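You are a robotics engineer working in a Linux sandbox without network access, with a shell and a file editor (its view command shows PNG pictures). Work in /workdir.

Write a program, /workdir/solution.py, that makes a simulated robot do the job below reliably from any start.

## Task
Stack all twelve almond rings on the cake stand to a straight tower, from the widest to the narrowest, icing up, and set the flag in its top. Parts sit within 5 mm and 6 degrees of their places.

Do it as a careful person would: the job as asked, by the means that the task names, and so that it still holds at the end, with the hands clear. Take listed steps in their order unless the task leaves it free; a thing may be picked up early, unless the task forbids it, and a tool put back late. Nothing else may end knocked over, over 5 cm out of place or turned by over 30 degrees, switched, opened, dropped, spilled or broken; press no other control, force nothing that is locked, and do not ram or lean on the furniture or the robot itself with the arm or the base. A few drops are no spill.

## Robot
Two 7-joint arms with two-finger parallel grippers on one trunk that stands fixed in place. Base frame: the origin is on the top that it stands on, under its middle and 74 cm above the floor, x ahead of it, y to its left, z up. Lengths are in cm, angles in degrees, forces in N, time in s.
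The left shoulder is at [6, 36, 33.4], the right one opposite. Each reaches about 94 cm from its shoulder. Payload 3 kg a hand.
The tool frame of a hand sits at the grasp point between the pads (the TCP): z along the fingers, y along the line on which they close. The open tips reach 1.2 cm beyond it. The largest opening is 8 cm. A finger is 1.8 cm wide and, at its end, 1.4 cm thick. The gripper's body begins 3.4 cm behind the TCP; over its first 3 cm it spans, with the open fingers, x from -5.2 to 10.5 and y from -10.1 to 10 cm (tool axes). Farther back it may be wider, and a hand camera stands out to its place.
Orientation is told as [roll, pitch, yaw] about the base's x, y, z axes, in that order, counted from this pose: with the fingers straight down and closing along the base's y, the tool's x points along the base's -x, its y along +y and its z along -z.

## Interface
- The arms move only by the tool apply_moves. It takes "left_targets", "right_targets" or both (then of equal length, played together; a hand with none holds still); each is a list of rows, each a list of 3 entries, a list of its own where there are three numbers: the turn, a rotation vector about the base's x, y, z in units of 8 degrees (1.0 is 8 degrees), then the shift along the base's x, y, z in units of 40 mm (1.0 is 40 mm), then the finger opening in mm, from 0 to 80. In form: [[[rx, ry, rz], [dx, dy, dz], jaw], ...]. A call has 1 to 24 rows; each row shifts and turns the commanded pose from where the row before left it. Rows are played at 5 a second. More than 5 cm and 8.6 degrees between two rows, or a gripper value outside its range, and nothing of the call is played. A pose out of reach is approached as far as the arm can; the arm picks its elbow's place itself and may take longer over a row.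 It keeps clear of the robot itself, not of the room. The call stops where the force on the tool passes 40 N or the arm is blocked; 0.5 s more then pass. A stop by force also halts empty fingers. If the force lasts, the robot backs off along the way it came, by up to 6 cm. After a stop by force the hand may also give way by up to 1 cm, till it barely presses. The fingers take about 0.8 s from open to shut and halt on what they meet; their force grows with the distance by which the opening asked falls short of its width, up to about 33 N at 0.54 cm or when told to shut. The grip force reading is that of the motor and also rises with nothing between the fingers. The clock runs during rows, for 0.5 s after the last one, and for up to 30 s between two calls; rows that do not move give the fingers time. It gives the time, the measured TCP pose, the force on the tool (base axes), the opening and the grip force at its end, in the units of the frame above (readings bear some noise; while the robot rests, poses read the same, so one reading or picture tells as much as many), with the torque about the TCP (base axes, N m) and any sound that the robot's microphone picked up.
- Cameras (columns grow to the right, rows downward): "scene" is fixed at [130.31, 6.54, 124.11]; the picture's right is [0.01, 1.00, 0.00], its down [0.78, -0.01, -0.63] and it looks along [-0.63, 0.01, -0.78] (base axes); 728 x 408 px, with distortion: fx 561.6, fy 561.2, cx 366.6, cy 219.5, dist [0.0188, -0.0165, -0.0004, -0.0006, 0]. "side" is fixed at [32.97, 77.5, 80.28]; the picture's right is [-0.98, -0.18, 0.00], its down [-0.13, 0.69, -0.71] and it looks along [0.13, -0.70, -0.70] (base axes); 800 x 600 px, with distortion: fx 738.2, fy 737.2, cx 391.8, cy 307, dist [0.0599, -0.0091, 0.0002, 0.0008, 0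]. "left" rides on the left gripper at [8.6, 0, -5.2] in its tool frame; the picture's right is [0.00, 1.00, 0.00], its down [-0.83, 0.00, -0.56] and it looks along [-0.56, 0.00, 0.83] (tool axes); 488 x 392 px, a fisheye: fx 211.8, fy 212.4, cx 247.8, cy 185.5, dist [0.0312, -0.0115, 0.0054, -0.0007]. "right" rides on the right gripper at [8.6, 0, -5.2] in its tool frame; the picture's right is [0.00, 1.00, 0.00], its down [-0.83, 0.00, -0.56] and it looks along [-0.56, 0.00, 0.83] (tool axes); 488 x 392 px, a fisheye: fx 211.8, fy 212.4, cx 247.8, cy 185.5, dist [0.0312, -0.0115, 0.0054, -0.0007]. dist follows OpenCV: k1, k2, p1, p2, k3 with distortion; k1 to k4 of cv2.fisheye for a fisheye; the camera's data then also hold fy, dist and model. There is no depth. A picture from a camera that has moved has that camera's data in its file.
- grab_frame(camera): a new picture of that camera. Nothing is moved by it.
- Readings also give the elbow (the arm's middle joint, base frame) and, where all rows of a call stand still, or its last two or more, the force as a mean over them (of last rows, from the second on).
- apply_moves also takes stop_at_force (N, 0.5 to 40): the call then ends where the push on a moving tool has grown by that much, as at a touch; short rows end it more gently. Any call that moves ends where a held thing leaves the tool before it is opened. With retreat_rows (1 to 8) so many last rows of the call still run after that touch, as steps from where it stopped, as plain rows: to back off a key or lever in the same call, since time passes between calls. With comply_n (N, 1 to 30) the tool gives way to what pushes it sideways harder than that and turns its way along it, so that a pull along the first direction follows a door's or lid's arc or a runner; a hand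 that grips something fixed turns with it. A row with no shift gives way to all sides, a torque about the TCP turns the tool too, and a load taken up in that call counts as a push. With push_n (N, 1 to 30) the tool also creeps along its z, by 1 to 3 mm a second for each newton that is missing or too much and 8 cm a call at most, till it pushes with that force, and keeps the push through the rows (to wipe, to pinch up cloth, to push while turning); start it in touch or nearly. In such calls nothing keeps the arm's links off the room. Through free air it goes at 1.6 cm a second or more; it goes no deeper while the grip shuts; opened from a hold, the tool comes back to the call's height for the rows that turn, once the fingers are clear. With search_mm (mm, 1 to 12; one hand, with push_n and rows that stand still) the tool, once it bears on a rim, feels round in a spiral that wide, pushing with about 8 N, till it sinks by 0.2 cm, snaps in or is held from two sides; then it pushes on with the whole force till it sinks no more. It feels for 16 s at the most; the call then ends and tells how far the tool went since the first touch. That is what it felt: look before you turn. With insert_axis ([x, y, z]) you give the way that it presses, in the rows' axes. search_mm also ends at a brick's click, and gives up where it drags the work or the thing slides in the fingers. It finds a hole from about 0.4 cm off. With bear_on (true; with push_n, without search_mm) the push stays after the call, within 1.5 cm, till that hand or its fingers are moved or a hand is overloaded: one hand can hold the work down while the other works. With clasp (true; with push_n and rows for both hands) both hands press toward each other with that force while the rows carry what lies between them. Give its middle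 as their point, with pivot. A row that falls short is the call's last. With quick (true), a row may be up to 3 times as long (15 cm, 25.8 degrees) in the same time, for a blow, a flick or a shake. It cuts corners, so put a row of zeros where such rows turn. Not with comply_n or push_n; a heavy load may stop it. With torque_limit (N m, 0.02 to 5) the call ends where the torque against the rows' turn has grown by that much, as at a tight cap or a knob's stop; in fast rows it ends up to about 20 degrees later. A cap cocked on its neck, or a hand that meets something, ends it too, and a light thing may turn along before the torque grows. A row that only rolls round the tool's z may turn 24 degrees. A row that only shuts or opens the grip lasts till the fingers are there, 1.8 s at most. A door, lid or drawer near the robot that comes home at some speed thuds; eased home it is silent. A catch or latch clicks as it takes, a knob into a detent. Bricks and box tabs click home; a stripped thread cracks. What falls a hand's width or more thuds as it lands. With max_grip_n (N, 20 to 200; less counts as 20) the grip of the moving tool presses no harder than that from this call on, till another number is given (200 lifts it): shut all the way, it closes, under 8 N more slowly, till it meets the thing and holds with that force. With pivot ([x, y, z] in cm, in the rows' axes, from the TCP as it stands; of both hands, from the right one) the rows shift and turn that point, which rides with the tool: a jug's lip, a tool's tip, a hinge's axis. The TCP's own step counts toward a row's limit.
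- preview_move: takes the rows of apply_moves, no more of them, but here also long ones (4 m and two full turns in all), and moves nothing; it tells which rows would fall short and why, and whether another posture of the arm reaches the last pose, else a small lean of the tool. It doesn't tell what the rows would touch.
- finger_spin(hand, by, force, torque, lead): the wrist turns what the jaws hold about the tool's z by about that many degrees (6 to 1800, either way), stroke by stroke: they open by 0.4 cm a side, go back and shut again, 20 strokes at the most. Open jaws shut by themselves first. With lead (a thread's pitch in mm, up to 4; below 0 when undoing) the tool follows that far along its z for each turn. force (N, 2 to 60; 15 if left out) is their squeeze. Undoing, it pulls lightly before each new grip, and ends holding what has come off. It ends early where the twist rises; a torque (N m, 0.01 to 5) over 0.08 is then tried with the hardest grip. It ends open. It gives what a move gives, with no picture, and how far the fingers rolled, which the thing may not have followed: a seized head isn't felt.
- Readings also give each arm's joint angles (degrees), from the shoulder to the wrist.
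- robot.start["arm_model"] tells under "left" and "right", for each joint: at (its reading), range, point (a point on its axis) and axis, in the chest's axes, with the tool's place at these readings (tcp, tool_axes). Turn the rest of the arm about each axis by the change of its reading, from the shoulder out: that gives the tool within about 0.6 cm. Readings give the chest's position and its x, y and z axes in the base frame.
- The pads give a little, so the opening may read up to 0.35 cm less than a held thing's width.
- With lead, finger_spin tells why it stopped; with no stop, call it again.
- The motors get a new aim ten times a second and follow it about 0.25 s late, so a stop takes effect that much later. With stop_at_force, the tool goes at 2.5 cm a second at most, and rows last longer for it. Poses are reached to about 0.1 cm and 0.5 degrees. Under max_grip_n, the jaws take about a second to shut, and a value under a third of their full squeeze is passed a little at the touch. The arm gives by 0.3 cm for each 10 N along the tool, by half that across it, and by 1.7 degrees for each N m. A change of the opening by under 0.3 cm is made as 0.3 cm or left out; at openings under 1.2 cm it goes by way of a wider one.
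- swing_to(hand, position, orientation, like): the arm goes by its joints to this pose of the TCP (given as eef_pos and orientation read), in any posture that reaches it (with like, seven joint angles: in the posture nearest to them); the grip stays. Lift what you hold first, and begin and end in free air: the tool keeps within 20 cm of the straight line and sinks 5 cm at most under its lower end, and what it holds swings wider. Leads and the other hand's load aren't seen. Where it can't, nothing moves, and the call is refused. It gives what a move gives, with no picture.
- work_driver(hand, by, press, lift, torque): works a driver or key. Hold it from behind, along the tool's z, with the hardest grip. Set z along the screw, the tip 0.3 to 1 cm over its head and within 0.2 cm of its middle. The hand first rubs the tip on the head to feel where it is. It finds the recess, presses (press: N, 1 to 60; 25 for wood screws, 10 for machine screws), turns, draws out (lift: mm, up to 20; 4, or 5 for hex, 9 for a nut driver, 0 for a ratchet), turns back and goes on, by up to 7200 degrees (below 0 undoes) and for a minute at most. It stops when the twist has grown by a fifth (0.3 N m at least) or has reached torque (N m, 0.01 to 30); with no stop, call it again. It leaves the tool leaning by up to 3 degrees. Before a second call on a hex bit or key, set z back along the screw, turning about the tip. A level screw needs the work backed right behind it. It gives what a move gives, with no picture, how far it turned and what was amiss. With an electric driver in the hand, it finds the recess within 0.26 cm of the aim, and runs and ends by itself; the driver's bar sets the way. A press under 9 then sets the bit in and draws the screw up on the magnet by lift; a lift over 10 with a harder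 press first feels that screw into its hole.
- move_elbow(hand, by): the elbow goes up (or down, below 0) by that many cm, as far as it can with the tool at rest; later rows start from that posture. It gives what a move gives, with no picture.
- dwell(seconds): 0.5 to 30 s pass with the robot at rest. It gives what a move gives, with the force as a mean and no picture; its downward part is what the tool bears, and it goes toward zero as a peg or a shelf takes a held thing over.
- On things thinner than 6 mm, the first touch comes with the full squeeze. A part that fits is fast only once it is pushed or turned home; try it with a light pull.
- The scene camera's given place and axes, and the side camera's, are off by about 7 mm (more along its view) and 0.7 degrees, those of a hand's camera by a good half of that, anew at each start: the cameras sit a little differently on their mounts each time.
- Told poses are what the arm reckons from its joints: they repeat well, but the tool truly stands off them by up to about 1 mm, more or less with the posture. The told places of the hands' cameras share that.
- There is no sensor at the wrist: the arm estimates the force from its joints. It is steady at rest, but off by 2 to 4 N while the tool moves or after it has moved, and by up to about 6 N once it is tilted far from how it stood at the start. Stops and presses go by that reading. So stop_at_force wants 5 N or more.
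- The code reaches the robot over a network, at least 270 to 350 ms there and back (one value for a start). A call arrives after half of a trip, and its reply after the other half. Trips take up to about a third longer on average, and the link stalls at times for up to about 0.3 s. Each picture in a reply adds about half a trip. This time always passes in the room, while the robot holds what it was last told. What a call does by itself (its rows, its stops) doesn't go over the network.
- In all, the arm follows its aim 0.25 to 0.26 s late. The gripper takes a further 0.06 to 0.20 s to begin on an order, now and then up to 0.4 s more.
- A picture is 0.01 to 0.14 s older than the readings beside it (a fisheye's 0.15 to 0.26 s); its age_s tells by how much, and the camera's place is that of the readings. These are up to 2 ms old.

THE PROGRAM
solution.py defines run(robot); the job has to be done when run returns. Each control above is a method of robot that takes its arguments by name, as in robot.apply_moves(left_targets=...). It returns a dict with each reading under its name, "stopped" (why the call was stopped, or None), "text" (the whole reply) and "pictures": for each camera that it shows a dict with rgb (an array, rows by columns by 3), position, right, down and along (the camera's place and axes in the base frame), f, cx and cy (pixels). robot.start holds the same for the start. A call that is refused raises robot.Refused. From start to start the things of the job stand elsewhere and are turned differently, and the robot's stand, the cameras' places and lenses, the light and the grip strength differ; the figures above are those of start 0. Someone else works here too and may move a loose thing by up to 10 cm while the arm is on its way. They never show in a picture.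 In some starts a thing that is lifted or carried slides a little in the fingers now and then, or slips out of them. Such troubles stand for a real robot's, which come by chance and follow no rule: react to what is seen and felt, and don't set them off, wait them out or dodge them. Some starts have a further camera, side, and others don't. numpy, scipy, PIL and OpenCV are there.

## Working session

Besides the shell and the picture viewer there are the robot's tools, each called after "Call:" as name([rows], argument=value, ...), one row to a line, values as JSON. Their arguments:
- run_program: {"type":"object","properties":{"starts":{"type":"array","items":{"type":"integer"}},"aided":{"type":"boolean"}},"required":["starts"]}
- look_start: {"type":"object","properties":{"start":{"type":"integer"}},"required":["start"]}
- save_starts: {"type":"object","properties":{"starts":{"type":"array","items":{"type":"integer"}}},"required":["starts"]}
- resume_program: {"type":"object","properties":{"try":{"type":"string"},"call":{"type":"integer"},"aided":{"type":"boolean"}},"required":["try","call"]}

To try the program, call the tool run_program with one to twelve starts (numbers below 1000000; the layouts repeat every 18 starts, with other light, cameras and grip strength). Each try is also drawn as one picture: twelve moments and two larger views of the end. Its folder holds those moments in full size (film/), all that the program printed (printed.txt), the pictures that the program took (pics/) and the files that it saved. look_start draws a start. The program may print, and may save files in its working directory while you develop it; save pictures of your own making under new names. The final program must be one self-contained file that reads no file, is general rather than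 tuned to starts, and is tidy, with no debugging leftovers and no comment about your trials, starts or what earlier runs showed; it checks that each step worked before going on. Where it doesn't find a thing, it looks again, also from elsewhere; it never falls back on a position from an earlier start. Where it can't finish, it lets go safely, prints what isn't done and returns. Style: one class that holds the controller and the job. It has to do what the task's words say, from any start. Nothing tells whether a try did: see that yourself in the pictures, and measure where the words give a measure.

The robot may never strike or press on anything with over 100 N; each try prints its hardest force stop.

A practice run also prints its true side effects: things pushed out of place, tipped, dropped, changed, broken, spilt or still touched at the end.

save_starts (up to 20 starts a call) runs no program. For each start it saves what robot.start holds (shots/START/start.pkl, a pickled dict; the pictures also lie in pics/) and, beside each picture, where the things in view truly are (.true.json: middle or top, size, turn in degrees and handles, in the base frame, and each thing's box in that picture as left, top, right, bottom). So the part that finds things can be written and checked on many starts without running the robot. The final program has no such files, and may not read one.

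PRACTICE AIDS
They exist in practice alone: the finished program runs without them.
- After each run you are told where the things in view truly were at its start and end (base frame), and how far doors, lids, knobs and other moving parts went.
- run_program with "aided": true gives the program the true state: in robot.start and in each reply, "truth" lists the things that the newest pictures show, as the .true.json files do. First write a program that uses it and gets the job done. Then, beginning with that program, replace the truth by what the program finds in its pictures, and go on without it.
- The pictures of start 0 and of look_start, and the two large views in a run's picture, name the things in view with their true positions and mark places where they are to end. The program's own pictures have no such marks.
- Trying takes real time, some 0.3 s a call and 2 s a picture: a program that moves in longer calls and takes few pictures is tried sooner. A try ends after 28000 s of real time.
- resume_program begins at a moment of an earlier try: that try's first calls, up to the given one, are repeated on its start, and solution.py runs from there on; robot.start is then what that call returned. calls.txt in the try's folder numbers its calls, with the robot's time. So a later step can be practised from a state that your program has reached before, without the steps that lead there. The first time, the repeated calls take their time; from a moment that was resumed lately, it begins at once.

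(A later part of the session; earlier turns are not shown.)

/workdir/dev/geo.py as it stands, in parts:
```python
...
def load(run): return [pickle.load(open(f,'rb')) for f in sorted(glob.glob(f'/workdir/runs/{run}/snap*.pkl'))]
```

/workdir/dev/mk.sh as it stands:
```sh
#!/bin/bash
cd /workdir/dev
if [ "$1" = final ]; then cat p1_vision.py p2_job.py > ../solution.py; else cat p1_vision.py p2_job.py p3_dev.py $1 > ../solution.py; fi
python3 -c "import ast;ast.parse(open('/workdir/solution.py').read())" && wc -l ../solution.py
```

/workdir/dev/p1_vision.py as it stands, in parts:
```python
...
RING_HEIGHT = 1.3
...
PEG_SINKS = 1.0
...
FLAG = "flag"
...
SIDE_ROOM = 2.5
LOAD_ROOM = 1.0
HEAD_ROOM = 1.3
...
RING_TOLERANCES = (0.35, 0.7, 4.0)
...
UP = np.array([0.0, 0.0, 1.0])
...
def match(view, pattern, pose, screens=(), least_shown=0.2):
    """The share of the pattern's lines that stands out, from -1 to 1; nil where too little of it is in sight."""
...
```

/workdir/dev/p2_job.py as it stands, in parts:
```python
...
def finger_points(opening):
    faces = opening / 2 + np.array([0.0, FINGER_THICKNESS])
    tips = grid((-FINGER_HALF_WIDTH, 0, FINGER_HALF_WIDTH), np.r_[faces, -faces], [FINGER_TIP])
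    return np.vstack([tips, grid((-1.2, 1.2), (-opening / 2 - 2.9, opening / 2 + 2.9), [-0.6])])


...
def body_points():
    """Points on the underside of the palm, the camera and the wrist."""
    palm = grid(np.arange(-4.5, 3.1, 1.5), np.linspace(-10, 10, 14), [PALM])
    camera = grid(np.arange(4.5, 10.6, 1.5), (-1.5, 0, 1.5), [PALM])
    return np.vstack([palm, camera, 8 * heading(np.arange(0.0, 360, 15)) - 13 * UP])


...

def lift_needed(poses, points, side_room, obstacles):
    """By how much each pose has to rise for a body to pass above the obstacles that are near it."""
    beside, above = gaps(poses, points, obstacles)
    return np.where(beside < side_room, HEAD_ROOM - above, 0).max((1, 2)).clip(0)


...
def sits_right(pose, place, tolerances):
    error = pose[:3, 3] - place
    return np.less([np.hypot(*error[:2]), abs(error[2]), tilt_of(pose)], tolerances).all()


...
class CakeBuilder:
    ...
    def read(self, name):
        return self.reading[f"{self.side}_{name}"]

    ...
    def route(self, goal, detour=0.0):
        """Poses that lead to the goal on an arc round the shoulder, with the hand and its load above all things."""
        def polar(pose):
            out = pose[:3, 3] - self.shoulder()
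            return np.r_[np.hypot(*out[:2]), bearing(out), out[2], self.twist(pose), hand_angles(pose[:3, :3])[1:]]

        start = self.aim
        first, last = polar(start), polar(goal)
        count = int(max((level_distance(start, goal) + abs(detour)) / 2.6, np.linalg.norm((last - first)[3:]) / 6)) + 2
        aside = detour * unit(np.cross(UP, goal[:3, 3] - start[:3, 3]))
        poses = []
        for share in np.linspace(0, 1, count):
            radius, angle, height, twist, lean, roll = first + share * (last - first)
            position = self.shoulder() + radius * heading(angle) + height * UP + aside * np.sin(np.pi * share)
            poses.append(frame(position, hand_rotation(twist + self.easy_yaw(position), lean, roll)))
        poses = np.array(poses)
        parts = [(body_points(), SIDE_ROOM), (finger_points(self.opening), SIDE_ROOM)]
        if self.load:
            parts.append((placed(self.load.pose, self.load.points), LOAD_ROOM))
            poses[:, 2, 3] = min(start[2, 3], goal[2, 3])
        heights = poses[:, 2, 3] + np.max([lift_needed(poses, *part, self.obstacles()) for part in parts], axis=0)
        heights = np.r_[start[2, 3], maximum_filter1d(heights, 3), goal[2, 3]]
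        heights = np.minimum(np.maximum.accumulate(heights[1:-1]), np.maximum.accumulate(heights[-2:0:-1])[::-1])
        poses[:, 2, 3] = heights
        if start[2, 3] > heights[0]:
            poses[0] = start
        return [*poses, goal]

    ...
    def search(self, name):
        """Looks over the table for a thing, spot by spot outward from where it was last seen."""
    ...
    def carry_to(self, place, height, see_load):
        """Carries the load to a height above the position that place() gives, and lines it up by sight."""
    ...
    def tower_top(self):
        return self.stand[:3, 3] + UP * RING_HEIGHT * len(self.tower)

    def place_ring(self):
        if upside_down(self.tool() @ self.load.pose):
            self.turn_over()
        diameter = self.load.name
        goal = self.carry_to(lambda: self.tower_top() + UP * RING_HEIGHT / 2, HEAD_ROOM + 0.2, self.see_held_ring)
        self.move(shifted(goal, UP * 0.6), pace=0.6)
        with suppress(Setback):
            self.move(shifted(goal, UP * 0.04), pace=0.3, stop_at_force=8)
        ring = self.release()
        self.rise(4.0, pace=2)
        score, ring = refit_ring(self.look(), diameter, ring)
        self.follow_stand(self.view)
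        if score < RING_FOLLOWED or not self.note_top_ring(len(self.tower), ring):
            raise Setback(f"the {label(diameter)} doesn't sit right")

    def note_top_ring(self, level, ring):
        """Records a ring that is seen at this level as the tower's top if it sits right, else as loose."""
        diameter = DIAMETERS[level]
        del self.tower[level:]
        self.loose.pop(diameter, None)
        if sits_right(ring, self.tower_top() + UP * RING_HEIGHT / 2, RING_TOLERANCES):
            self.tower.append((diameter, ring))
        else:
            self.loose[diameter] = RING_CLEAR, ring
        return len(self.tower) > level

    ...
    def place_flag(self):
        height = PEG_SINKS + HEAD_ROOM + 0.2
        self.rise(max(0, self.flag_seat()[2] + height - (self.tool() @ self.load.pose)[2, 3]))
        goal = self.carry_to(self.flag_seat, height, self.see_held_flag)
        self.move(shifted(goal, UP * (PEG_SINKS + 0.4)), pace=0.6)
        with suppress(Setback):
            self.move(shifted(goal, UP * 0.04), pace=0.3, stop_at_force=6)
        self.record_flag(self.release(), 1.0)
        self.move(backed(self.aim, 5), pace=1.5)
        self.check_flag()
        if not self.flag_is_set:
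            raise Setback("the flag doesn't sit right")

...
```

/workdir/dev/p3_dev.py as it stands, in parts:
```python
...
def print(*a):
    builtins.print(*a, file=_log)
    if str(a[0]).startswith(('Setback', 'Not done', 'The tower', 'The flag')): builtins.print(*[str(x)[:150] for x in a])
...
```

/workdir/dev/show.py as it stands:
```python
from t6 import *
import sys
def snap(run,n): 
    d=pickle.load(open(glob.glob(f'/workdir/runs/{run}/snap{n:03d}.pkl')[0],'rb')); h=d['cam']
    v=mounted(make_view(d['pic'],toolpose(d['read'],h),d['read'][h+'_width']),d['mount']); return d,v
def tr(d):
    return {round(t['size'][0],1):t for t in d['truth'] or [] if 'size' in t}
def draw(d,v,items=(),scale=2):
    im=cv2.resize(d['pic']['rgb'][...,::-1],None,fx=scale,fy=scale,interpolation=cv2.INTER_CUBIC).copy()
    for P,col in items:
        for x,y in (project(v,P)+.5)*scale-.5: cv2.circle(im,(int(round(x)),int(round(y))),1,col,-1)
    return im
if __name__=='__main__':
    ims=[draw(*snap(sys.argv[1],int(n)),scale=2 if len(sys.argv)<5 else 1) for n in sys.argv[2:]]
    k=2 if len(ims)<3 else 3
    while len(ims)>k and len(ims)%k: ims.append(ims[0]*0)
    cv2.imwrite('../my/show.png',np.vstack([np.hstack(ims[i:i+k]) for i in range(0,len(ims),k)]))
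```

```bash
cd /workdir/dev; cat > t84.py <<'E'
import re,glob,numpy as np
rows=[]
for f in sorted(glob.glob('../runs/0[78]*/log.txt')):
    run=f.split('/')[2]
    if run[:3] in('083','084','085') or int(run[:3])<74: continue
    D=None;k=0;L=open(f).readlines()
    for i,l in enumerate(L):
        m=re.match(r'== ring (\S+)',l)
        if m: D=float(m[1]);k=0
        m=re.search(r'see_held_ring follow_ring (\S+) \(array\(\[(.*?)\]\), np.float64\((\S+)\)\)',l)
        if m:
            k+=1
            if k==2:
                p=[float(x) for x in m[2].split(',')]; t=float(m[3]); lvl=round((14-D)/.8); top=3.4+1.3*lvl
                rows.append((p[2]-0.65-(D/2-.6)*np.sin(np.radians(t))-top,D,t,run,float(m[1])))
        m=re.search(r'TRUE 19.0 (\[.*?\]) -> (\[.*?\])',l)
        if m: print('stand',run,D,k,m[1],m[2])
rows.sort(); print(len(rows),np.percentile([r[0] for r in rows],[1,2,5,25,50]).round(2))
for r in rows[:16]: print(round(r[0],2),r[1:])
E
python3 t84.py; python3 show.py 088_start219 14 15
```

```text
stand 088_start219 14.0 1 [37.1, 6.7, 1.7] [38.1, 8.5, 1.7]
637 [0.58 0.9  1.25 1.43 1.47]
-12.29 (6.8, 161.5, '079_start72', 0.49)
-11.87 (6.8, 164.6, '079_start72', 0.5)
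-10.7 (6.8, 166.3, '079_start72', 0.53)
-10.53 (6.8, 167.0, '079_start72', 0.54)
-0.01 (14.0, 4.1, '088_start219', 0.92)
0.22 (13.2, 4.8, '082_start90', 0.94)
0.57 (14.0, 3.1, '087_start204', 0.95)
0.59 (14.0, 2.9, '081_start84', 0.87)
0.59 (11.6, 3.7, '087_start206', 0.88)
0.69 (13.2, 2.9, '082_start89', 0.95)
0.72 (11.6, 2.1, '088_start213', 0.94)
0.87 (10.0, 2.8, '088_start219', 0.88)
0.89 (14.0, 1.6, '087_start203', 0.95)
0.91 (11.6, 1.9, '082_start91', 0.92)
0.91 (11.6, 1.0, '088_start218', 0.94)
0.95 (10.0, 1.6, '087_start1107', 0.95)
```

View /workdir/my/show.png

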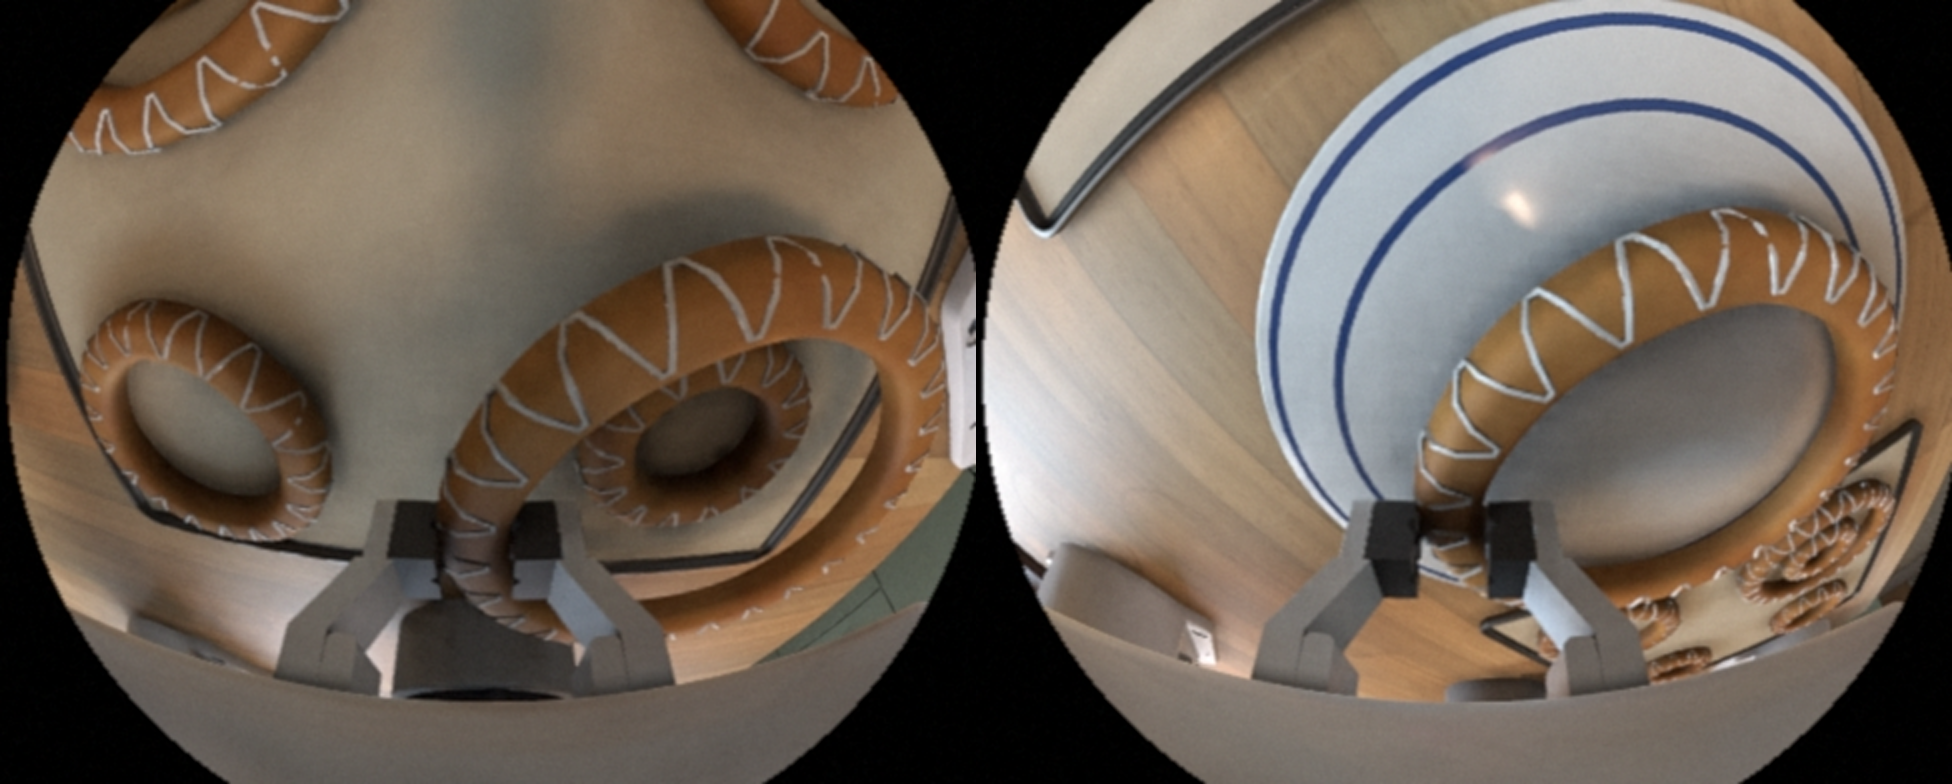

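```bash
cd /workdir/dev; python3 - <<'E'
s=open('p2_job.py').read()
def rep(a,b):
    global s
    assert s.count(a)==1,a; s=s.replace(a,b)
rep('''def lift_needed(poses, points, side_room, obstacles):''','''def lift_needed(poses, points, side_room, head_room, obstacles):''')
rep('''np.where(beside < side_room, HEAD_ROOM - above, 0).max((1, 2)).clip(0)
''','''np.where(beside < side_room, head_room - above, 0).max((1, 2)).clip(0)


def room_under(name):
    """The room to leave under a load. A wide ring needs more, since it may droop in the fingers."""
    return HEAD_ROOM + (0 if name == FLAG else 0.2 * max(0, name - 10))
''')
rep('''parts = [(body_points(), SIDE_ROOM), (finger_points(self.opening), SIDE_ROOM)]''','''parts = [(body_points(), SIDE_ROOM, HEAD_ROOM), (finger_points(self.opening), SIDE_ROOM, HEAD_ROOM)]''')
rep('''self.load.points), LOAD_ROOM))''','''self.load.points), LOAD_ROOM, room_under(self.load.name)))''')
rep('''        goal = self.carry_to(lambda: self.tower_top() + UP * RING_HEIGHT / 2, HEAD_ROOM + 0.2, self.see_held_ring)
''','''        goal = self.carry_to(self.ring_seat, room_under(diameter) + 0.2, self.see_held_ring)
''')
rep('''    def place_ring(self):''','''    def ring_seat(self):
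        return self.tower_top() + UP * RING_HEIGHT / 2

    def place_ring(self):''')
rep('sits_right(ring, self.tower_top() + UP * RING_HEIGHT / 2, RING_TOLERANCES)','sits_right(ring, self.ring_seat(), RING_TOLERANCES)')
rep('height = PEG_SINKS + HEAD_ROOM + 0.2','height = PEG_SINKS + room_under(FLAG) + 0.2')
open('p2_job.py','w').write(s)
E
./mk.sh; grep -n -B7 -A3 "force on the tool changed" ../runs/088_start218/log.txt | cut -c1-220 | head -24; for r in 088_start220 088_start216 087_start1108 087_start201; do grep -c "mv#" ../runs/$r/log.txt; awk '/== flag/{f=1} f&&/mv#/{n++} END{print "flag moves",n}' ../runs/$r/log.txt; tail -1 ../runs/$r/log.txt; done
```

```text
1668 ../solution.py
106-== ring 12.4
107-      mv#85 t130 15 [32.2, -20.51, 10.7] [0.1, 0.0, -154.6] w 1.81 0.1 F [-1.0, 1.4, 0.0] q [30, 38, 37, 110, -32, 43, -69] pv 1
108-      snap 22 ['pick_ring', 'approach_ring']
109-      seen 12.4(30.2,-15.6) 11.6(61.3,15.2) 10.8(72.9,24.7) 10.0(18.9,-5.1) 9.2(50.0,26.8) 7.6(10.5,-18.3) 6.8(62.0,34.9) 6.0(30.3,-15.6) 5.2(61.3,15.2) | stand [37.9  6.3] | flag (array([51.8, 16.6,  2. ]), 54, 0.63
110-      mv#88 t136 11 [25.33, -13.34, 3.27] [0.1, -0.1, -114.6] w 1.81 0.1 F [-1.3, -0.4, -0.5] q [40, 33, 25, 128, -33, 25, -23] pv 1
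111-      snap 23 ['pick_ring', 'approach_ring']
112-    approach_ring refit_ring 0.96 (array([ 30.25, -15.58,   1.03]), np.float64(0.2))
113:   !! 137.8 stopped in row 4 (left hand): the force on the tool changed by as much as was asked; the commanded pose now lies on the row's line, as far along as the tool got | heard None | clock: 137.8
114-      mv#90 t138 4 [25.4, -13.39, 2.65] [0.1, -0.1, -114.6] w 1.81 0.0 F [-1.3, 0.9, 0.3] q [41, 34, 24, 128, -33, 24, -23] pv 0
115:Setback: the move was cut short (stopped in row 4 (left hand): the force on the tool changed by as much as was asked; the commanded pose now lies on the row's line, as far along as the tool got).
116-      TRUE 6.0 [30.2, -15.4, 1.0] -> [30.6, -15.6, 1.1] tilt 0 yaw 61.0
117-      mv#91 t139 3 [25.4, -13.4, 2.64] [0.1, -0.1, -114.6] w 2.31 0.1 F [-1.3, 0.7, 0.2] q [41, 34, 24, 128, -33, 24, -23] pv 0
118-      mv#92 t141 5 [25.37, -13.39, 8.68] [0.1, -0.1, -114.6] w 2.31 0.1 F [-0.6, -0.5, -1.8] q [35, 26, 31, 130, -26, 30, -28] pv 0
--
176-      snap 34 ['carry_to', 'see_held_ring']
177-    see_held_ring follow_ring 0.89 (array([37.92,  6.33,  8.06]), np.float64(0.3))
178-    follow_top_ring follow_ring 0.94 (array([37.9 ,  6.32,  5.32]), np.float64(0.3))
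179-The ring is 0.01 cm (z -0.03) and 0.3 degrees off its place.
180-      TRUE 12.4 [37.8, 6.5, 8.1] -> [37.8, 6.4, 7.2] tilt 1 yaw 72.0
181-      mv#139 t212 3 [32.65, 4.92, 7.93] [0.2, -7.3, -75.2] w 1.61 6.4 F [-0.4, -0.3, -1.7] q [10, 12, 32, 157, -22, 7, -12] pv 0
182-      TRUE 12.4 [37.8, 6.4, 7.2] -> [37.8, 6.4, 6.7] tilt 0 yaw 72.0
183:   !! 213.5 stopped in row 3 (left hand): the force on the tool changed by as much as was asked; the commanded pose now lies on the row's line, as far along as the tool got | heard None | clock: 213.5
184-      mv#140 t214 3 [32.61, 4.92, 7.39] [0.6, -6.7, -75.2] w 1.62 6.6 F [-1.6, 0.4, 0.1] q [14, 13, 28, 156, -25, 7, -9] pv 0
185-      mv#141 t215 4 [32.62, 4.91, 7.39] [0.6, -6.7, -75.2] w 2.42 0.0 F [-1.4, 0.0, -0.1] q [14, 13, 28, 156, -25, 7, -9] pv 0
198
flag moves 18
cpu 30.846350504999997
204
flag moves 45
cpu 27.849199709
224
flag moves 76
cpu 31.248996027
222
flag moves 69
cpu 30.707665567
```

Call:
run_program(starts=[219,222,223,224,225,226,227,228,229,230,231,232], aided=true)

```text
start 219: the program ran to its end; ended at 552 s after 344 calls; force stops 0; side effects: none; picture: runs/089_start219/film.png
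truly, at the start (base frame, cm): china cake stand middle [37.1, 6.7, 1.7], turned 45.0 degrees; almond ring middle [9.3, -14.8, 1.1], turned 48.0 degrees; almond ring middle [60.9, 35.9, 1.1], turned 75.0 degrees; almond ring middle [29.2, -13.4, 1.1], turned 122.0 degrees; almond ring middle [59.1, 16.3, 1.1], turned 149.0 degrees; almond ring middle [71.1, 24.9, 1.1], turned -174.0 degrees; almond ring middle [18.6, -2.2, 1.1], turned -127.0 degrees; almond ring middle [48.4, 28.8, 1.1], turned -100.0 degrees; almond ring middle [19.4, -24.9, 1.1], turned 165.0 degrees; almond ring middle [9.3, -14.8, 1.1], turned -16.0 degrees; almond ring middle [60.9, 35.9, 1.1], turned 11.0 degrees; almond ring middle [29.2, -13.4, 1.1], turned 58.0 degrees; almond ring middle [59.1, 16.3, 1.1], turned 85.0 degrees; marzipan top with flag middle [50.5, 19.7, 4.2], turned 48.0 degrees; almond ring tray middle [59.3, 26.1, 0.7], turned 38.0 degrees
truly, at the end (base frame, cm): china cake stand middle [37.1, 6.7, 1.7], turned 45.0 degrees; almond ring middle [37.1, 6.8, 4.1], turned 104.0 degrees; almond ring middle [37.0, 6.7, 5.4], turned 37.0 degrees; almond ring middle [37.1, 6.7, 6.7], turned 144.0 degrees; almond ring middle [37.1, 6.7, 8.0], turned 135.0 degrees; almond ring middle [37.2, 6.7, 9.3], turned 144.0 degrees; almond ring middle [37.1, 6.8, 10.5], turned -68.0 degrees; almond ring middle [37.1, 6.7, 11.8], turned -133.0 degrees; almond ring middle [37.1, 6.7, 13.1], turned 146.0 degrees; almond ring middle [37.2, 6.6, 14.4], turned 23.0 degrees; almond ring middle [37.1, 6.6, 15.7], turned -40.0 degrees; almond ring middle [37.2, 6.7, 17.0], turned 72.0 degrees; almond ring middle [37.2, 6.8, 18.3], turned 65.0 degrees; marzipan top with flag middle [38.6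, 7.5, 21.8], turned 29.0 degrees; almond ring sheet middle [18.8, -14.2, 0.4], turned 48.0 degrees
The flag is 16.98 cm (z -17.61) and 0.6 degrees off its place.
The flag is 0.06 cm (z -0.03) and 0.4 degrees off its place.
The tower stands and the flag is set.

start 222: the program ran to its end; ended at 485 s after 306 calls; force stops 0; side effects: none; picture: runs/089_start222/film.png
truly, at the start (base frame, cm): china cake stand middle [37.1, 6.7, 1.7], turned 45.0 degrees; almond ring middle [8.9, -15.1, 1.1], turned 47.0 degrees; almond ring middle [57.5, 37.3, 1.1], turned 90.0 degrees; almond ring middle [28.8, -13.8, 1.1], turned 121.0 degrees; almond ring middle [61.1, 18.0, 1.1], turned 164.0 degrees; almond ring middle [70.4, 29.5, 1.1], turned -159.0 degrees; almond ring middle [17.0, -2.4, 1.1], turned 62.0 degrees; almond ring middle [47.4, 27.1, 1.1], turned -85.0 degrees; almond ring middle [18.8, -27.0, 1.1], turned -54.0 degrees; almond ring middle [8.9, -15.1, 1.1], turned -17.0 degrees; almond ring middle [57.5, 37.3, 1.1], turned 26.0 degrees; almond ring middle [28.8, -13.8, 1.1], turned 57.0 degrees; almond ring middle [61.1, 18.0, 1.1], turned 100.0 degrees; marzipan top with flag middle [51.9, 18.9, 4.2], turned 63.0 degrees; almond ring tray middle [58.7, 27.5, 0.7], turned 53.0 degrees
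truly, at the end (base frame, cm): china cake stand middle [37.1, 6.7, 1.7], turned 45.0 degrees; almond ring middle [37.1, 6.7, 4.1], turned 100.0 degrees; almond ring middle [37.1, 6.7, 5.4], turned 49.0 degrees; almond ring middle [37.1, 6.7, 6.7], turned 139.0 degrees; almond ring middle [37.1, 6.7, 8.0], turned 143.0 degrees; almond ring middle [37.2, 6.7, 9.3], turned 153.0 degrees; almond ring middle [37.1, 6.7, 10.5], turned 110.0 degrees; almond ring middle [37.1, 6.7, 11.8], turned -118.0 degrees; almond ring middle [37.1, 6.5, 13.1], turned -18.0 degrees; almond ring middle [37.2, 6.6, 14.4], turned 23.0 degrees; almond ring middle [37.2, 6.7, 15.7], turned -20.0 degrees; almond ring middle [37.2, 6.7, 17.0], turned 88.0 degrees; almond ring middle [37.1, 6.7, 18.3], turned 129.0 degrees; marzipan top with flag middle [38.4, 7.8, 21.8], turned 43.0 degrees; almond ring sheet middle [18.3, -14.6, 0.4], turned 47.0 degrees
The flag is 17.64 cm (z -17.61) and 0.6 degrees off its place.
The flag is 0.03 cm (z 0.03) and 0.6 degrees off its place.
The tower stands and the flag is set.

start 223: the program ran to its end; ended at 471 s after 308 calls; force stops 0; side effects: none; picture: runs/089_start223/film.png
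truly, at the start (base frame, cm): china cake stand middle [38.4, 6.0, 1.7], turned 48.0 degrees; almond ring middle [9.2, -13.2, 1.1], turned 45.0 degrees; almond ring middle [58.7, 35.3, 1.1], turned 90.0 degrees; almond ring middle [29.1, -12.9, 1.1], turned 119.0 degrees; almond ring middle [62.0, 15.9, 1.1], turned 164.0 degrees; almond ring middle [71.5, 27.3, 1.1], turned -159.0 degrees; almond ring middle [19.2, -1.1, 1.1], turned -130.0 degrees; almond ring middle [48.5, 25.3, 1.1], turned -85.0 degrees; almond ring middle [18.1, -28.1, 1.1], turned -19.0 degrees; almond ring middle [9.2, -13.2, 1.1], turned -19.0 degrees; almond ring middle [58.7, 35.3, 1.1], turned 26.0 degrees; almond ring middle [29.1, -12.9, 1.1], turned 55.0 degrees; almond ring middle [62.0, 15.9, 1.1], turned 100.0 degrees; marzipan top with flag middle [52.9, 17.0, 4.2], turned 63.0 degrees; almond ring tray middle [59.8, 25.5, 0.7], turned 53.0 degrees
truly, at the end (base frame, cm): china cake stand middle [38.4, 6.0, 1.7], turned 48.0 degrees; almond ring middle [38.4, 5.9, 4.1], turned 101.0 degrees; almond ring middle [38.4, 6.0, 5.4], turned 52.0 degrees; almond ring middle [38.3, 5.9, 6.7], turned 150.0 degrees; almond ring middle [38.4, 5.9, 8.0], turned 143.0 degrees; almond ring middle [38.4, 6.0, 9.3], turned 168.0 degrees; almond ring middle [38.3, 5.9, 10.5], turned -90.0 degrees; almond ring middle [38.4, 5.9, 11.8], turned -118.0 degrees; almond ring middle [38.4, 6.0, 13.1], turned 15.0 degrees; almond ring middle [38.4, 6.0, 14.4], turned 22.0 degrees; almond ring middle [38.4, 5.9, 15.7], turned -15.0 degrees; almond ring middle [38.5, 5.9, 17.0], turned 72.0 degrees; almond ring middle [38.4, 6.1, 18.3], turned 70.0 degrees; marzipan top with flag middle [39.6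, 7.1, 21.8], turned 45.0 degrees; almond ring sheet middle [18.7, -13.1, 0.4], turned 45.0 degrees; almond ring tray middle [59.8, 25.5, 0.7], turned 53.0 degrees
The flag is 16.74 cm (z -17.69) and 0.2 degrees off its place.
The flag is 0.04 cm (z -0.03) and 0.8 degrees off its place.
The tower stands and the flag is set.

start 224: the program ran to its end; ended at 541 s after 346 calls; force stops 0; side effects: none; picture: runs/089_start224/film.png
truly, at the start (base frame, cm): china cake stand middle [37.1, 6.7, 1.7], turned 45.0 degrees; almond ring middle [9.1, -16.1, 1.1], turned 51.0 degrees; almond ring middle [63.3, 34.5, 1.1], turned 69.0 degrees; almond ring middle [28.9, -13.7, 1.1], turned 125.0 degrees; almond ring middle [59.8, 15.1, 1.1], turned 143.0 degrees; almond ring middle [72.6, 22.6, 1.1], turned -180.0 degrees; almond ring middle [17.8, -3.0, 1.1], turned -124.0 degrees; almond ring middle [50.3, 28.5, 1.1], turned -106.0 degrees; almond ring middle [19.3, -24.2, 1.1], turned 148.0 degrees; almond ring middle [9.1, -16.1, 1.1], turned -13.0 degrees; almond ring middle [63.3, 34.5, 1.1], turned 5.0 degrees; almond ring middle [28.9, -13.7, 1.1], turned 61.0 degrees; almond ring middle [59.8, 15.1, 1.1], turned 79.0 degrees; marzipan top with flag middle [51.6, 19.3, 4.2], turned 42.0 degrees; almond ring tray middle [60.9, 24.9, 0.7], turned 32.0 degrees
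truly, at the end (base frame, cm): china cake stand middle [37.1, 6.7, 1.7], turned 45.0 degrees; almond ring middle [37.2, 6.8, 4.1], turned 108.0 degrees; almond ring middle [37.2, 6.7, 5.4], turned 19.0 degrees; almond ring middle [37.1, 6.7, 6.7], turned 147.0 degrees; almond ring middle [37.1, 6.7, 8.0], turned 118.0 degrees; almond ring middle [37.2, 6.6, 9.3], turned 140.0 degrees; almond ring middle [37.1, 6.8, 10.5], turned -92.0 degrees; almond ring middle [37.1, 6.7, 11.8], turned -138.0 degrees; almond ring middle [37.1, 6.6, 13.1], turned 158.0 degrees; almond ring middle [37.1, 6.6, 14.4], turned 25.0 degrees; almond ring middle [37.2, 6.7, 15.7], turned -35.0 degrees; almond ring middle [37.1, 6.7, 17.0], turned 82.0 degrees; almond ring middle [37.1, 6.7, 18.3], turned 55.0 degrees; marzipan top with flag middle [38.6, 7.5, 21.8], turned 28.0 degrees; almond ring sheet middle [18.5, -15.0, 0.4], turned 51.0 degrees
The flag is 17.44 cm (z -17.52) and 0.6 degrees off its place.
The flag is 0.07 cm (z 0.00) and 0.8 degrees off its place.
The tower stands and the flag is set.

start 225: the program ran to its end; ended at 542 s after 356 calls; force stops 0; side effects: none; picture: runs/089_start225/film.png
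truly, at the start (base frame, cm): china cake stand middle [38.9, 6.6, 1.7], turned 51.0 degrees; almond ring middle [11.1, -17.5, 1.1], turned 49.0 degrees; almond ring middle [59.3, 37.1, 1.1], turned 90.0 degrees; almond ring middle [30.9, -15.8, 1.1], turned 123.0 degrees; almond ring middle [62.8, 17.7, 1.1], turned 164.0 degrees; almond ring middle [72.1, 29.2, 1.1], turned -159.0 degrees; almond ring middle [20.1, -4.7, 1.1], turned -126.0 degrees; almond ring middle [49.2, 26.9, 1.1], turned -85.0 degrees; almond ring middle [23.2, -29.5, 1.1], turned -141.0 degrees; almond ring middle [11.1, -17.5, 1.1], turned -15.0 degrees; almond ring middle [59.3, 37.1, 1.1], turned 26.0 degrees; almond ring middle [30.9, -15.8, 1.1], turned 59.0 degrees; almond ring middle [62.8, 17.7, 1.1], turned 100.0 degrees; marzipan top with flag middle [53.7, 18.7, 4.2], turned 63.0 degrees; almond ring tray middle [60.4, 27.2, 0.7], turned 53.0 degrees; almond ring sheet middle [20.5, -16.8, 0.4], turned 49.0 degrees
truly, at the end (base frame, cm): china cake stand middle [38.9, 6.6, 1.7], turned 51.0 degrees; almond ring middle [38.9, 6.7, 4.1], turned 124.0 degrees; almond ring middle [38.9, 6.5, 5.4], turned 47.0 degrees; almond ring middle [38.9, 6.5, 6.7], turned 139.0 degrees; almond ring middle [38.8, 6.5, 8.0], turned 141.0 degrees; almond ring middle [38.9, 6.5, 9.3], turned 172.0 degrees; almond ring middle [38.9, 6.5, 10.5], turned -92.0 degrees; almond ring middle [38.9, 6.5, 11.8], turned -117.0 degrees; almond ring middle [38.9, 6.7, 13.1], turned -111.0 degrees; almond ring middle [38.9, 6.5, 14.4], turned 23.0 degrees; almond ring middle [38.9, 6.6, 15.7], turned -20.0 degrees; almond ring middle [38.9, 6.6, 17.0], turned 78.0 degrees; almond ring middle [38.9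, 6.6, 18.3], turned 130.0 degrees; marzipan top with flag middle [40.1, 7.7, 21.8], turned 44.0 degrees; almond ring sheet middle [20.5, -16.8, 0.4], turned 49.0 degrees
The flag is 17.53 cm (z -17.57) and 0.7 degrees off its place.
The flag is 0.05 cm (z 0.04) and 0.4 degrees off its place.
The tower stands and the flag is set.

start 226: the program ran to its end; ended at 517 s after 337 calls; force stops 0; side effects: none; picture: runs/089_start226/film.png
truly, at the start (base frame, cm): china cake stand middle [37.1, 6.7, 1.7], turned 45.0 degrees; almond ring middle [9.5, -16.1, 1.1], turned 50.0 degrees; almond ring middle [58.3, 35.0, 1.1], turned 92.0 degrees; almond ring middle [29.3, -14.0, 1.1], turned 124.0 degrees; almond ring middle [62.6, 15.8, 1.1], turned 166.0 degrees; almond ring middle [71.5, 27.7, 1.1], turned -157.0 degrees; almond ring middle [18.3, -3.1, 1.1], turned -125.0 degrees; almond ring middle [48.6, 24.5, 1.1], turned -83.0 degrees; almond ring middle [18.5, -29.1, 1.1], turned -116.0 degrees; almond ring middle [9.5, -16.1, 1.1], turned -14.0 degrees; almond ring middle [58.3, 35.0, 1.1], turned 28.0 degrees; almond ring middle [29.3, -14.0, 1.1], turned 60.0 degrees; almond ring middle [62.6, 15.8, 1.1], turned 102.0 degrees; marzipan top with flag middle [53.4, 16.4, 4.2], turned 65.0 degrees; almond ring tray middle [59.8, 25.2, 0.7], turned 55.0 degrees
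truly, at the end (base frame, cm): china cake stand middle [37.1, 6.7, 1.7], turned 45.0 degrees; almond ring middle [37.1, 6.7, 4.1], turned 107.0 degrees; almond ring middle [37.1, 6.7, 5.4], turned 63.0 degrees; almond ring middle [37.2, 6.6, 6.7], turned 140.0 degrees; almond ring middle [37.1, 6.6, 8.0], turned 147.0 degrees; almond ring middle [37.1, 6.6, 9.3], turned 160.0 degrees; almond ring middle [37.1, 6.7, 10.5], turned -77.0 degrees; almond ring middle [37.1, 6.6, 11.8], turned -105.0 degrees; almond ring middle [37.1, 6.6, 13.1], turned -79.0 degrees; almond ring middle [37.1, 6.6, 14.4], turned 23.0 degrees; almond ring middle [37.2, 6.7, 15.7], turned -10.0 degrees; almond ring middle [37.1, 6.7, 17.0], turned 72.0 degrees; almond ring middle [37.1, 6.7, 18.3], turned 85.0 degrees; marzipan top with flag middle [38.3, 7.9, 21.8], turned 45.0 degrees; almond ring sheet middle [18.9, -15.2, 0.4], turned 50.0 degrees
The flag is 17.62 cm (z -17.64) and 0.0 degrees off its place.
The flag is 0.06 cm (z -0.02) and 0.8 degrees off its place.
The tower stands and the flag is set.

start 227: the program ran to its end; ended at 539 s after 361 calls; force stops 0; side effects: none; picture: runs/089_start227/film.png
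truly, at the start (base frame, cm): china cake stand middle [38.3, 5.6, 1.7], turned -129.0 degrees; almond ring middle [9.6, -17.3, 1.1], turned 49.0 degrees; almond ring middle [62.6, 36.4, 1.1], turned 74.0 degrees; almond ring middle [29.5, -15.4, 1.1], turned 123.0 degrees; almond ring middle [60.6, 16.8, 1.1], turned 148.0 degrees; almond ring middle [72.8, 25.2, 1.1], turned -175.0 degrees; almond ring middle [18.6, -4.5, 1.1], turned -126.0 degrees; almond ring middle [50.1, 29.4, 1.1], turned -101.0 degrees; almond ring middle [21.5, -28.1, 1.1], turned 28.0 degrees; almond ring middle [9.6, -17.3, 1.1], turned -15.0 degrees; almond ring middle [62.6, 36.4, 1.1], turned 10.0 degrees; almond ring middle [29.5, -15.4, 1.1], turned 59.0 degrees; almond ring middle [60.6, 16.8, 1.1], turned 84.0 degrees; marzipan top with flag middle [52.2, 20.3, 4.2], turned 47.0 degrees; almond ring tray middle [61.0, 26.6, 0.7], turned 37.0 degrees
truly, at the end (base frame, cm): china cake stand middle [38.3, 5.6, 1.7], turned -129.0 degrees; almond ring middle [38.3, 5.6, 4.1], turned 60.0 degrees; almond ring middle [38.3, 5.6, 5.4], turned 19.0 degrees; almond ring middle [38.3, 5.6, 6.7], turned 144.0 degrees; almond ring middle [38.2, 5.6, 8.0], turned 118.0 degrees; almond ring middle [38.3, 5.6, 9.3], turned 146.0 degrees; almond ring middle [38.2, 5.6, 10.5], turned -90.0 degrees; almond ring middle [38.3, 5.5, 11.8], turned -134.0 degrees; almond ring middle [38.3, 5.5, 13.1], turned 56.0 degrees; almond ring middle [38.3, 5.5, 14.4], turned 28.0 degrees; almond ring middle [38.3, 5.5, 15.7], turned -35.0 degrees; almond ring middle [38.3, 5.6, 17.0], turned 76.0 degrees; almond ring middle [38.3, 5.6, 18.3], turned 51.0 degrees; marzipan top with flag middle [39.7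, 6.3, 21.8], turned 29.0 degrees; almond ring sheet middle [19.1, -16.5, 0.4], turned 49.0 degrees
truly, parts that move: pink cake box left inner wall turns from 90 (shut) to 0 (open) degrees: 0 at the start, 0 to 0 on the way, 0 at the end; pink cake box left front ear turns from 90 (shut) to 0 (open) degrees: -0 at the start, -0 to -0 on the way, -0 at the end
The flag is 18.50 cm (z -17.59) and 0.0 degrees off its place.
The flag is 0.10 cm (z -0.06) and 0.5 degrees off its place.
The tower stands and the flag is set.

start 228: the program ran to its end; ended at 520 s after 330 calls; force stops 0; side effects: none; picture: runs/089_start228/film.png
truly, at the start (base frame, cm): china cake stand middle [36.0, -12.7, 1.7], turned 129.0 degrees; almond ring middle [60.3, -39.9, 1.1], turned 130.0 degrees; almond ring middle [9.6, 11.9, 1.1], turned 175.0 degrees; almond ring middle [61.6, -20.0, 1.1], turned -156.0 degrees; almond ring middle [29.2, 13.4, 1.1], turned -111.0 degrees; almond ring middle [18.7, 23.9, 1.1], turned -74.0 degrees; almond ring middle [49.0, -29.0, 1.1], turned -45.0 degrees; almond ring middle [18.8, 0.8, 1.1], turned 0.0 degrees; almond ring middle [72.1, -29.9, 1.1], turned 127.0 degrees; almond ring middle [60.3, -39.9, 1.1], turned 66.0 degrees; almond ring middle [9.6, 11.9, 1.1], turned 111.0 degrees; almond ring middle [61.6, -20.0, 1.1], turned 140.0 degrees; almond ring middle [29.2, 13.4, 1.1], turned -175.0 degrees; marzipan top with flag middle [27.4, 4.5, 4.2], turned 148.0 degrees; almond ring sheet middle [60.9, -30.4, 0.4], turned 130.0 degrees
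truly, at the end (base frame, cm): china cake stand middle [36.0, -12.7, 1.7], turned 129.0 degrees; almond ring middle [36.0, -12.7, 4.1], turned 124.0 degrees; almond ring middle [36.0, -12.8, 5.4], turned 126.0 degrees; almond ring middle [36.0, -12.8, 6.7], turned -128.0 degrees; almond ring middle [36.0, -12.8, 8.0], turned -138.0 degrees; almond ring middle [36.0, -12.7, 9.3], turned 162.0 degrees; almond ring middle [35.9, -12.7, 10.5], turned -22.0 degrees; almond ring middle [36.0, -12.8, 11.8], turned -20.0 degrees; almond ring middle [36.0, -12.7, 13.1], turned 168.0 degrees; almond ring middle [36.0, -12.7, 14.4], turned 116.0 degrees; almond ring middle [35.9, -12.7, 15.7], turned 55.0 degrees; almond ring middle [35.9, -12.7, 17.0], turned 164.0 degrees; almond ring middle [35.9, -12.7, 18.3], turned 110.0 degrees; marzipan top with flag middle [35.1, -11.3, 21.8], turned 120.0 degrees; almond ring sheet middle [60.9, -30.4, 0.4], turned 130.0 degrees
The flag is 17.88 cm (z -17.72) and 0.6 degrees off its place.
The flag is 0.04 cm (z -0.12) and 0.7 degrees off its place.
The tower stands and the flag is set.

start 229: the program ran to its end; ended at 482 s after 310 calls; force stops 0; side effects: none; picture: runs/089_start229/film.png
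truly, at the start (base frame, cm): china cake stand middle [36.2, 11.7, 1.7], turned 46.0 degrees; almond ring middle [7.5, -15.7, 1.1], turned 50.0 degrees; almond ring middle [58.5, 38.2, 1.1], turned 84.0 degrees; almond ring middle [27.3, -13.5, 1.1], turned 124.0 degrees; almond ring middle [59.9, 18.5, 1.1], turned 158.0 degrees; almond ring middle [70.4, 29.0, 1.1], turned -165.0 degrees; almond ring middle [16.2, -2.7, 1.1], turned -125.0 degrees; almond ring middle [46.1, 28.1, 1.1], turned -52.0 degrees; almond ring middle [18.0, -27.1, 1.1], turned -51.0 degrees; almond ring middle [7.5, -15.7, 1.1], turned -14.0 degrees; almond ring middle [58.5, 38.2, 1.1], turned 20.0 degrees; almond ring middle [27.3, -13.5, 1.1], turned 60.0 degrees; almond ring middle [59.9, 18.5, 1.1], turned 94.0 degrees; marzipan top with flag middle [51.0, 20.5, 4.2], turned 57.0 degrees; almond ring tray middle [58.6, 28.3, 0.7], turned 47.0 degrees
truly, at the end (base frame, cm): china cake stand middle [36.2, 11.7, 1.7], turned 46.0 degrees; almond ring middle [36.2, 11.8, 4.1], turned 85.0 degrees; almond ring middle [36.1, 11.8, 5.4], turned 97.0 degrees; almond ring middle [36.2, 11.8, 6.7], turned 155.0 degrees; almond ring middle [36.2, 11.7, 8.0], turned 137.0 degrees; almond ring middle [36.2, 11.8, 9.3], turned -169.0 degrees; almond ring middle [36.1, 11.8, 10.5], turned -88.0 degrees; almond ring middle [36.1, 11.8, 11.8], turned -81.0 degrees; almond ring middle [36.1, 11.7, 13.1], turned -78.0 degrees; almond ring middle [36.2, 11.8, 14.4], turned 30.0 degrees; almond ring middle [36.2, 11.7, 15.7], turned -25.0 degrees; almond ring middle [36.3, 11.7, 17.0], turned 87.0 degrees; almond ring middle [36.1, 11.8, 18.3], turned 70.0 degrees; marzipan top with flag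 middle [37.3, 12.9, 21.8], turned 45.0 degrees; almond ring tray middle [58.6, 28.3, 0.7], turned 47.0 degrees
The flag is 15.66 cm (z -17.64) and 0.5 degrees off its place.
The flag is 0.08 cm (z -0.12) and 0.5 degrees off its place.
The tower stands and the flag is set.

start 230: the program ran to its end; ended at 453 s after 310 calls; force stops 0; side effects: none; picture: runs/089_start230/film.png
truly, at the start (base frame, cm): china cake stand middle [37.1, 6.7, 1.7], turned 45.0 degrees; almond ring middle [8.7, -14.2, 1.1], turned 39.0 degrees; almond ring middle [58.9, 34.2, 1.1], turned 92.0 degrees; almond ring middle [28.6, -15.8, 1.1], turned 113.0 degrees; almond ring middle [63.0, 15.0, 1.1], turned 166.0 degrees; almond ring middle [72.0, 26.8, 1.1], turned -157.0 degrees; almond ring middle [19.8, -3.1, 1.1], turned -136.0 degrees; almond ring middle [49.1, 23.7, 1.1], turned -83.0 degrees; almond ring middle [16.9, -27.4, 1.1], turned -62.0 degrees; almond ring middle [8.7, -14.2, 1.1], turned -25.0 degrees; almond ring middle [58.9, 34.2, 1.1], turned 28.0 degrees; almond ring middle [28.6, -15.8, 1.1], turned 49.0 degrees; almond ring middle [63.0, 15.0, 1.1], turned 102.0 degrees; marzipan top with flag middle [53.9, 15.6, 4.2], turned 65.0 degrees; almond ring tray middle [60.3, 24.4, 0.7], turned 55.0 degrees
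truly, at the end (base frame, cm): china cake stand middle [37.1, 6.7, 1.7], turned 45.0 degrees; almond ring middle [37.1, 6.7, 4.1], turned 80.0 degrees; almond ring middle [37.1, 6.7, 5.4], turned 48.0 degrees; almond ring middle [37.1, 6.8, 6.7], turned 133.0 degrees; almond ring middle [37.1, 6.7, 8.0], turned 147.0 degrees; almond ring middle [37.1, 6.7, 9.3], turned 164.0 degrees; almond ring middle [37.1, 6.7, 10.5], turned -107.0 degrees; almond ring middle [37.1, 6.7, 11.8], turned -105.0 degrees; almond ring middle [37.1, 6.6, 13.1], turned -43.0 degrees; almond ring middle [37.1, 6.7, 14.4], turned 17.0 degrees; almond ring middle [37.1, 6.7, 15.7], turned -10.0 degrees; almond ring middle [37.1, 6.7, 17.0], turned 71.0 degrees; almond ring middle [37.1, 6.7, 18.3], turned 130.0 degrees; marzipan top with flag middle [38.2, 7.8, 21.8], turned 45.0 degrees; almond ring sheet middle [18.2, -15.0, 0.4], turned 39.0 degrees
The flag is 17.63 cm (z -17.65) and 0.6 degrees off its place.
The flag is 0.20 cm (z 0.03) and 1.5 degrees off its place.
The tower stands and the flag is set.

start 231: the program ran to its end; ended at 565 s after 357 calls; force stops 0; side effects: none; picture: runs/089_start231/film.png
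truly, at the start (base frame, cm): china cake stand middle [38.2, 7.4, 1.7], turned 43.0 degrees; almond ring middle [10.7, -17.4, 1.1], turned 51.0 degrees; almond ring middle [58.8, 36.9, 1.1], turned 82.0 degrees; almond ring middle [30.5, -15.0, 1.1], turned 125.0 degrees; almond ring middle [59.7, 17.2, 1.1], turned 156.0 degrees; almond ring middle [70.5, 27.3, 1.1], turned -167.0 degrees; almond ring middle [19.3, -4.3, 1.1], turned -124.0 degrees; almond ring middle [47.4, 28.1, 1.1], turned -93.0 degrees; almond ring middle [21.3, -28.7, 1.1], turned -50.0 degrees; almond ring middle [10.7, -17.4, 1.1], turned -13.0 degrees; almond ring middle [58.8, 36.9, 1.1], turned 18.0 degrees; almond ring middle [30.5, -15.0, 1.1], turned 61.0 degrees; almond ring middle [59.7, 17.2, 1.1], turned 92.0 degrees; marzipan top with flag middle [50.8, 19.4, 4.2], turned 55.0 degrees; almond ring tray middle [58.6, 27.0, 0.7], turned 45.0 degrees; almond ring sheet middle [20.1, -16.3, 0.4], turned 51.0 degrees
truly, at the end (base frame, cm): china cake stand middle [38.2, 7.4, 1.7], turned 43.0 degrees; almond ring middle [38.2, 7.4, 4.1], turned 99.0 degrees; almond ring middle [38.1, 7.5, 5.4], turned 37.0 degrees; almond ring middle [38.2, 7.4, 6.7], turned 139.0 degrees; almond ring middle [38.2, 7.5, 8.0], turned 131.0 degrees; almond ring middle [38.2, 7.4, 9.3], turned 152.0 degrees; almond ring middle [38.2, 7.4, 10.5], turned -114.0 degrees; almond ring middle [38.2, 7.4, 11.8], turned -130.0 degrees; almond ring middle [38.2, 7.4, 13.1], turned -17.0 degrees; almond ring middle [38.2, 7.3, 14.4], turned 30.0 degrees; almond ring middle [38.2, 7.4, 15.7], turned -20.0 degrees; almond ring middle [38.3, 7.4, 17.0], turned 87.0 degrees; almond ring middle [38.2, 7.5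, 18.3], turned 78.0 degrees; marzipan top with flag middle [39.5, 8.6, 21.8], turned 43.0 degrees; almond ring sheet middle [20.1, -16.3, 0.4], turned 51.0 degrees; almond ring tray middle [58.6, 26.9, 0.7], turned 46.0 degrees
The flag is 15.73 cm (z -17.54) and 0.4 degrees off its place.
The flag is 0.04 cm (z -0.06) and 0.0 degrees off its place.
The tower stands and the flag is set.

start 232: the program ran to its end; ended at 513 s after 323 calls; force stops 0; side effects: none; picture: runs/089_start232/film.png
truly, at the start (base frame, cm): china cake stand middle [39.6, 8.4, 1.7], turned 44.0 degrees; almond ring middle [8.9, -16.5, 1.1], turned 52.0 degrees; almond ring middle [61.9, 34.9, 1.1], turned 88.0 degrees; almond ring middle [28.7, -13.5, 1.1], turned 126.0 degrees; almond ring middle [64.7, 15.4, 1.1], turned 162.0 degrees; almond ring middle [74.5, 26.5, 1.1], turned -161.0 degrees; almond ring middle [17.2, -3.2, 1.1], turned -123.0 degrees; almond ring middle [51.4, 25.1, 1.1], turned -87.0 degrees; almond ring middle [19.9, -27.5, 1.1], turned -49.0 degrees; almond ring middle [8.9, -16.5, 1.1], turned -12.0 degrees; almond ring middle [61.9, 34.9, 1.1], turned 24.0 degrees; almond ring middle [28.7, -13.5, 1.1], turned 62.0 degrees; almond ring middle [64.7, 15.4, 1.1], turned 98.0 degrees; marzipan top with flag middle [55.6, 16.7, 4.2], turned 61.0 degrees; almond ring tray middle [62.7, 25.0, 0.7], turned 51.0 degrees
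truly, at the end (base frame, cm): china cake stand middle [39.6, 8.4, 1.7], turned 44.0 degrees; almond ring middle [39.7, 8.4, 4.1], turned 125.0 degrees; almond ring middle [39.6, 8.4, 5.4], turned 48.0 degrees; almond ring middle [39.5, 8.3, 6.7], turned 154.0 degrees; almond ring middle [39.6, 8.4, 8.0], turned 144.0 degrees; almond ring middle [39.6, 8.4, 9.3], turned 163.0 degrees; almond ring middle [39.6, 8.4, 10.5], turned -89.0 degrees; almond ring middle [39.6, 8.4, 11.8], turned -118.0 degrees; almond ring middle [39.7, 8.4, 13.1], turned -12.0 degrees; almond ring middle [39.6, 8.4, 14.4], turned 29.0 degrees; almond ring middle [39.6, 8.4, 15.7], turned -10.0 degrees; almond ring middle [39.7, 8.4, 17.0], turned 82.0 degrees; almond ring middle [39.5, 8.4, 18.3], turned 70.0 degrees; marzipan top with flag middle [40.7, 9.6, 21.8], turned 44.0 degrees; almond ring sheet middle [18.3, -15.1, 0.4], turned 52.0 degrees; almond ring tray middle [62.7, 25.0, 0.7], turned 51.0 degrees
The flag is 16.64 cm (z -17.69) and 0.6 degrees off its place.
The flag is 0.09 cm (z 0.00) and 0.2 degrees off its place.
The tower stands and the flag is set.
```

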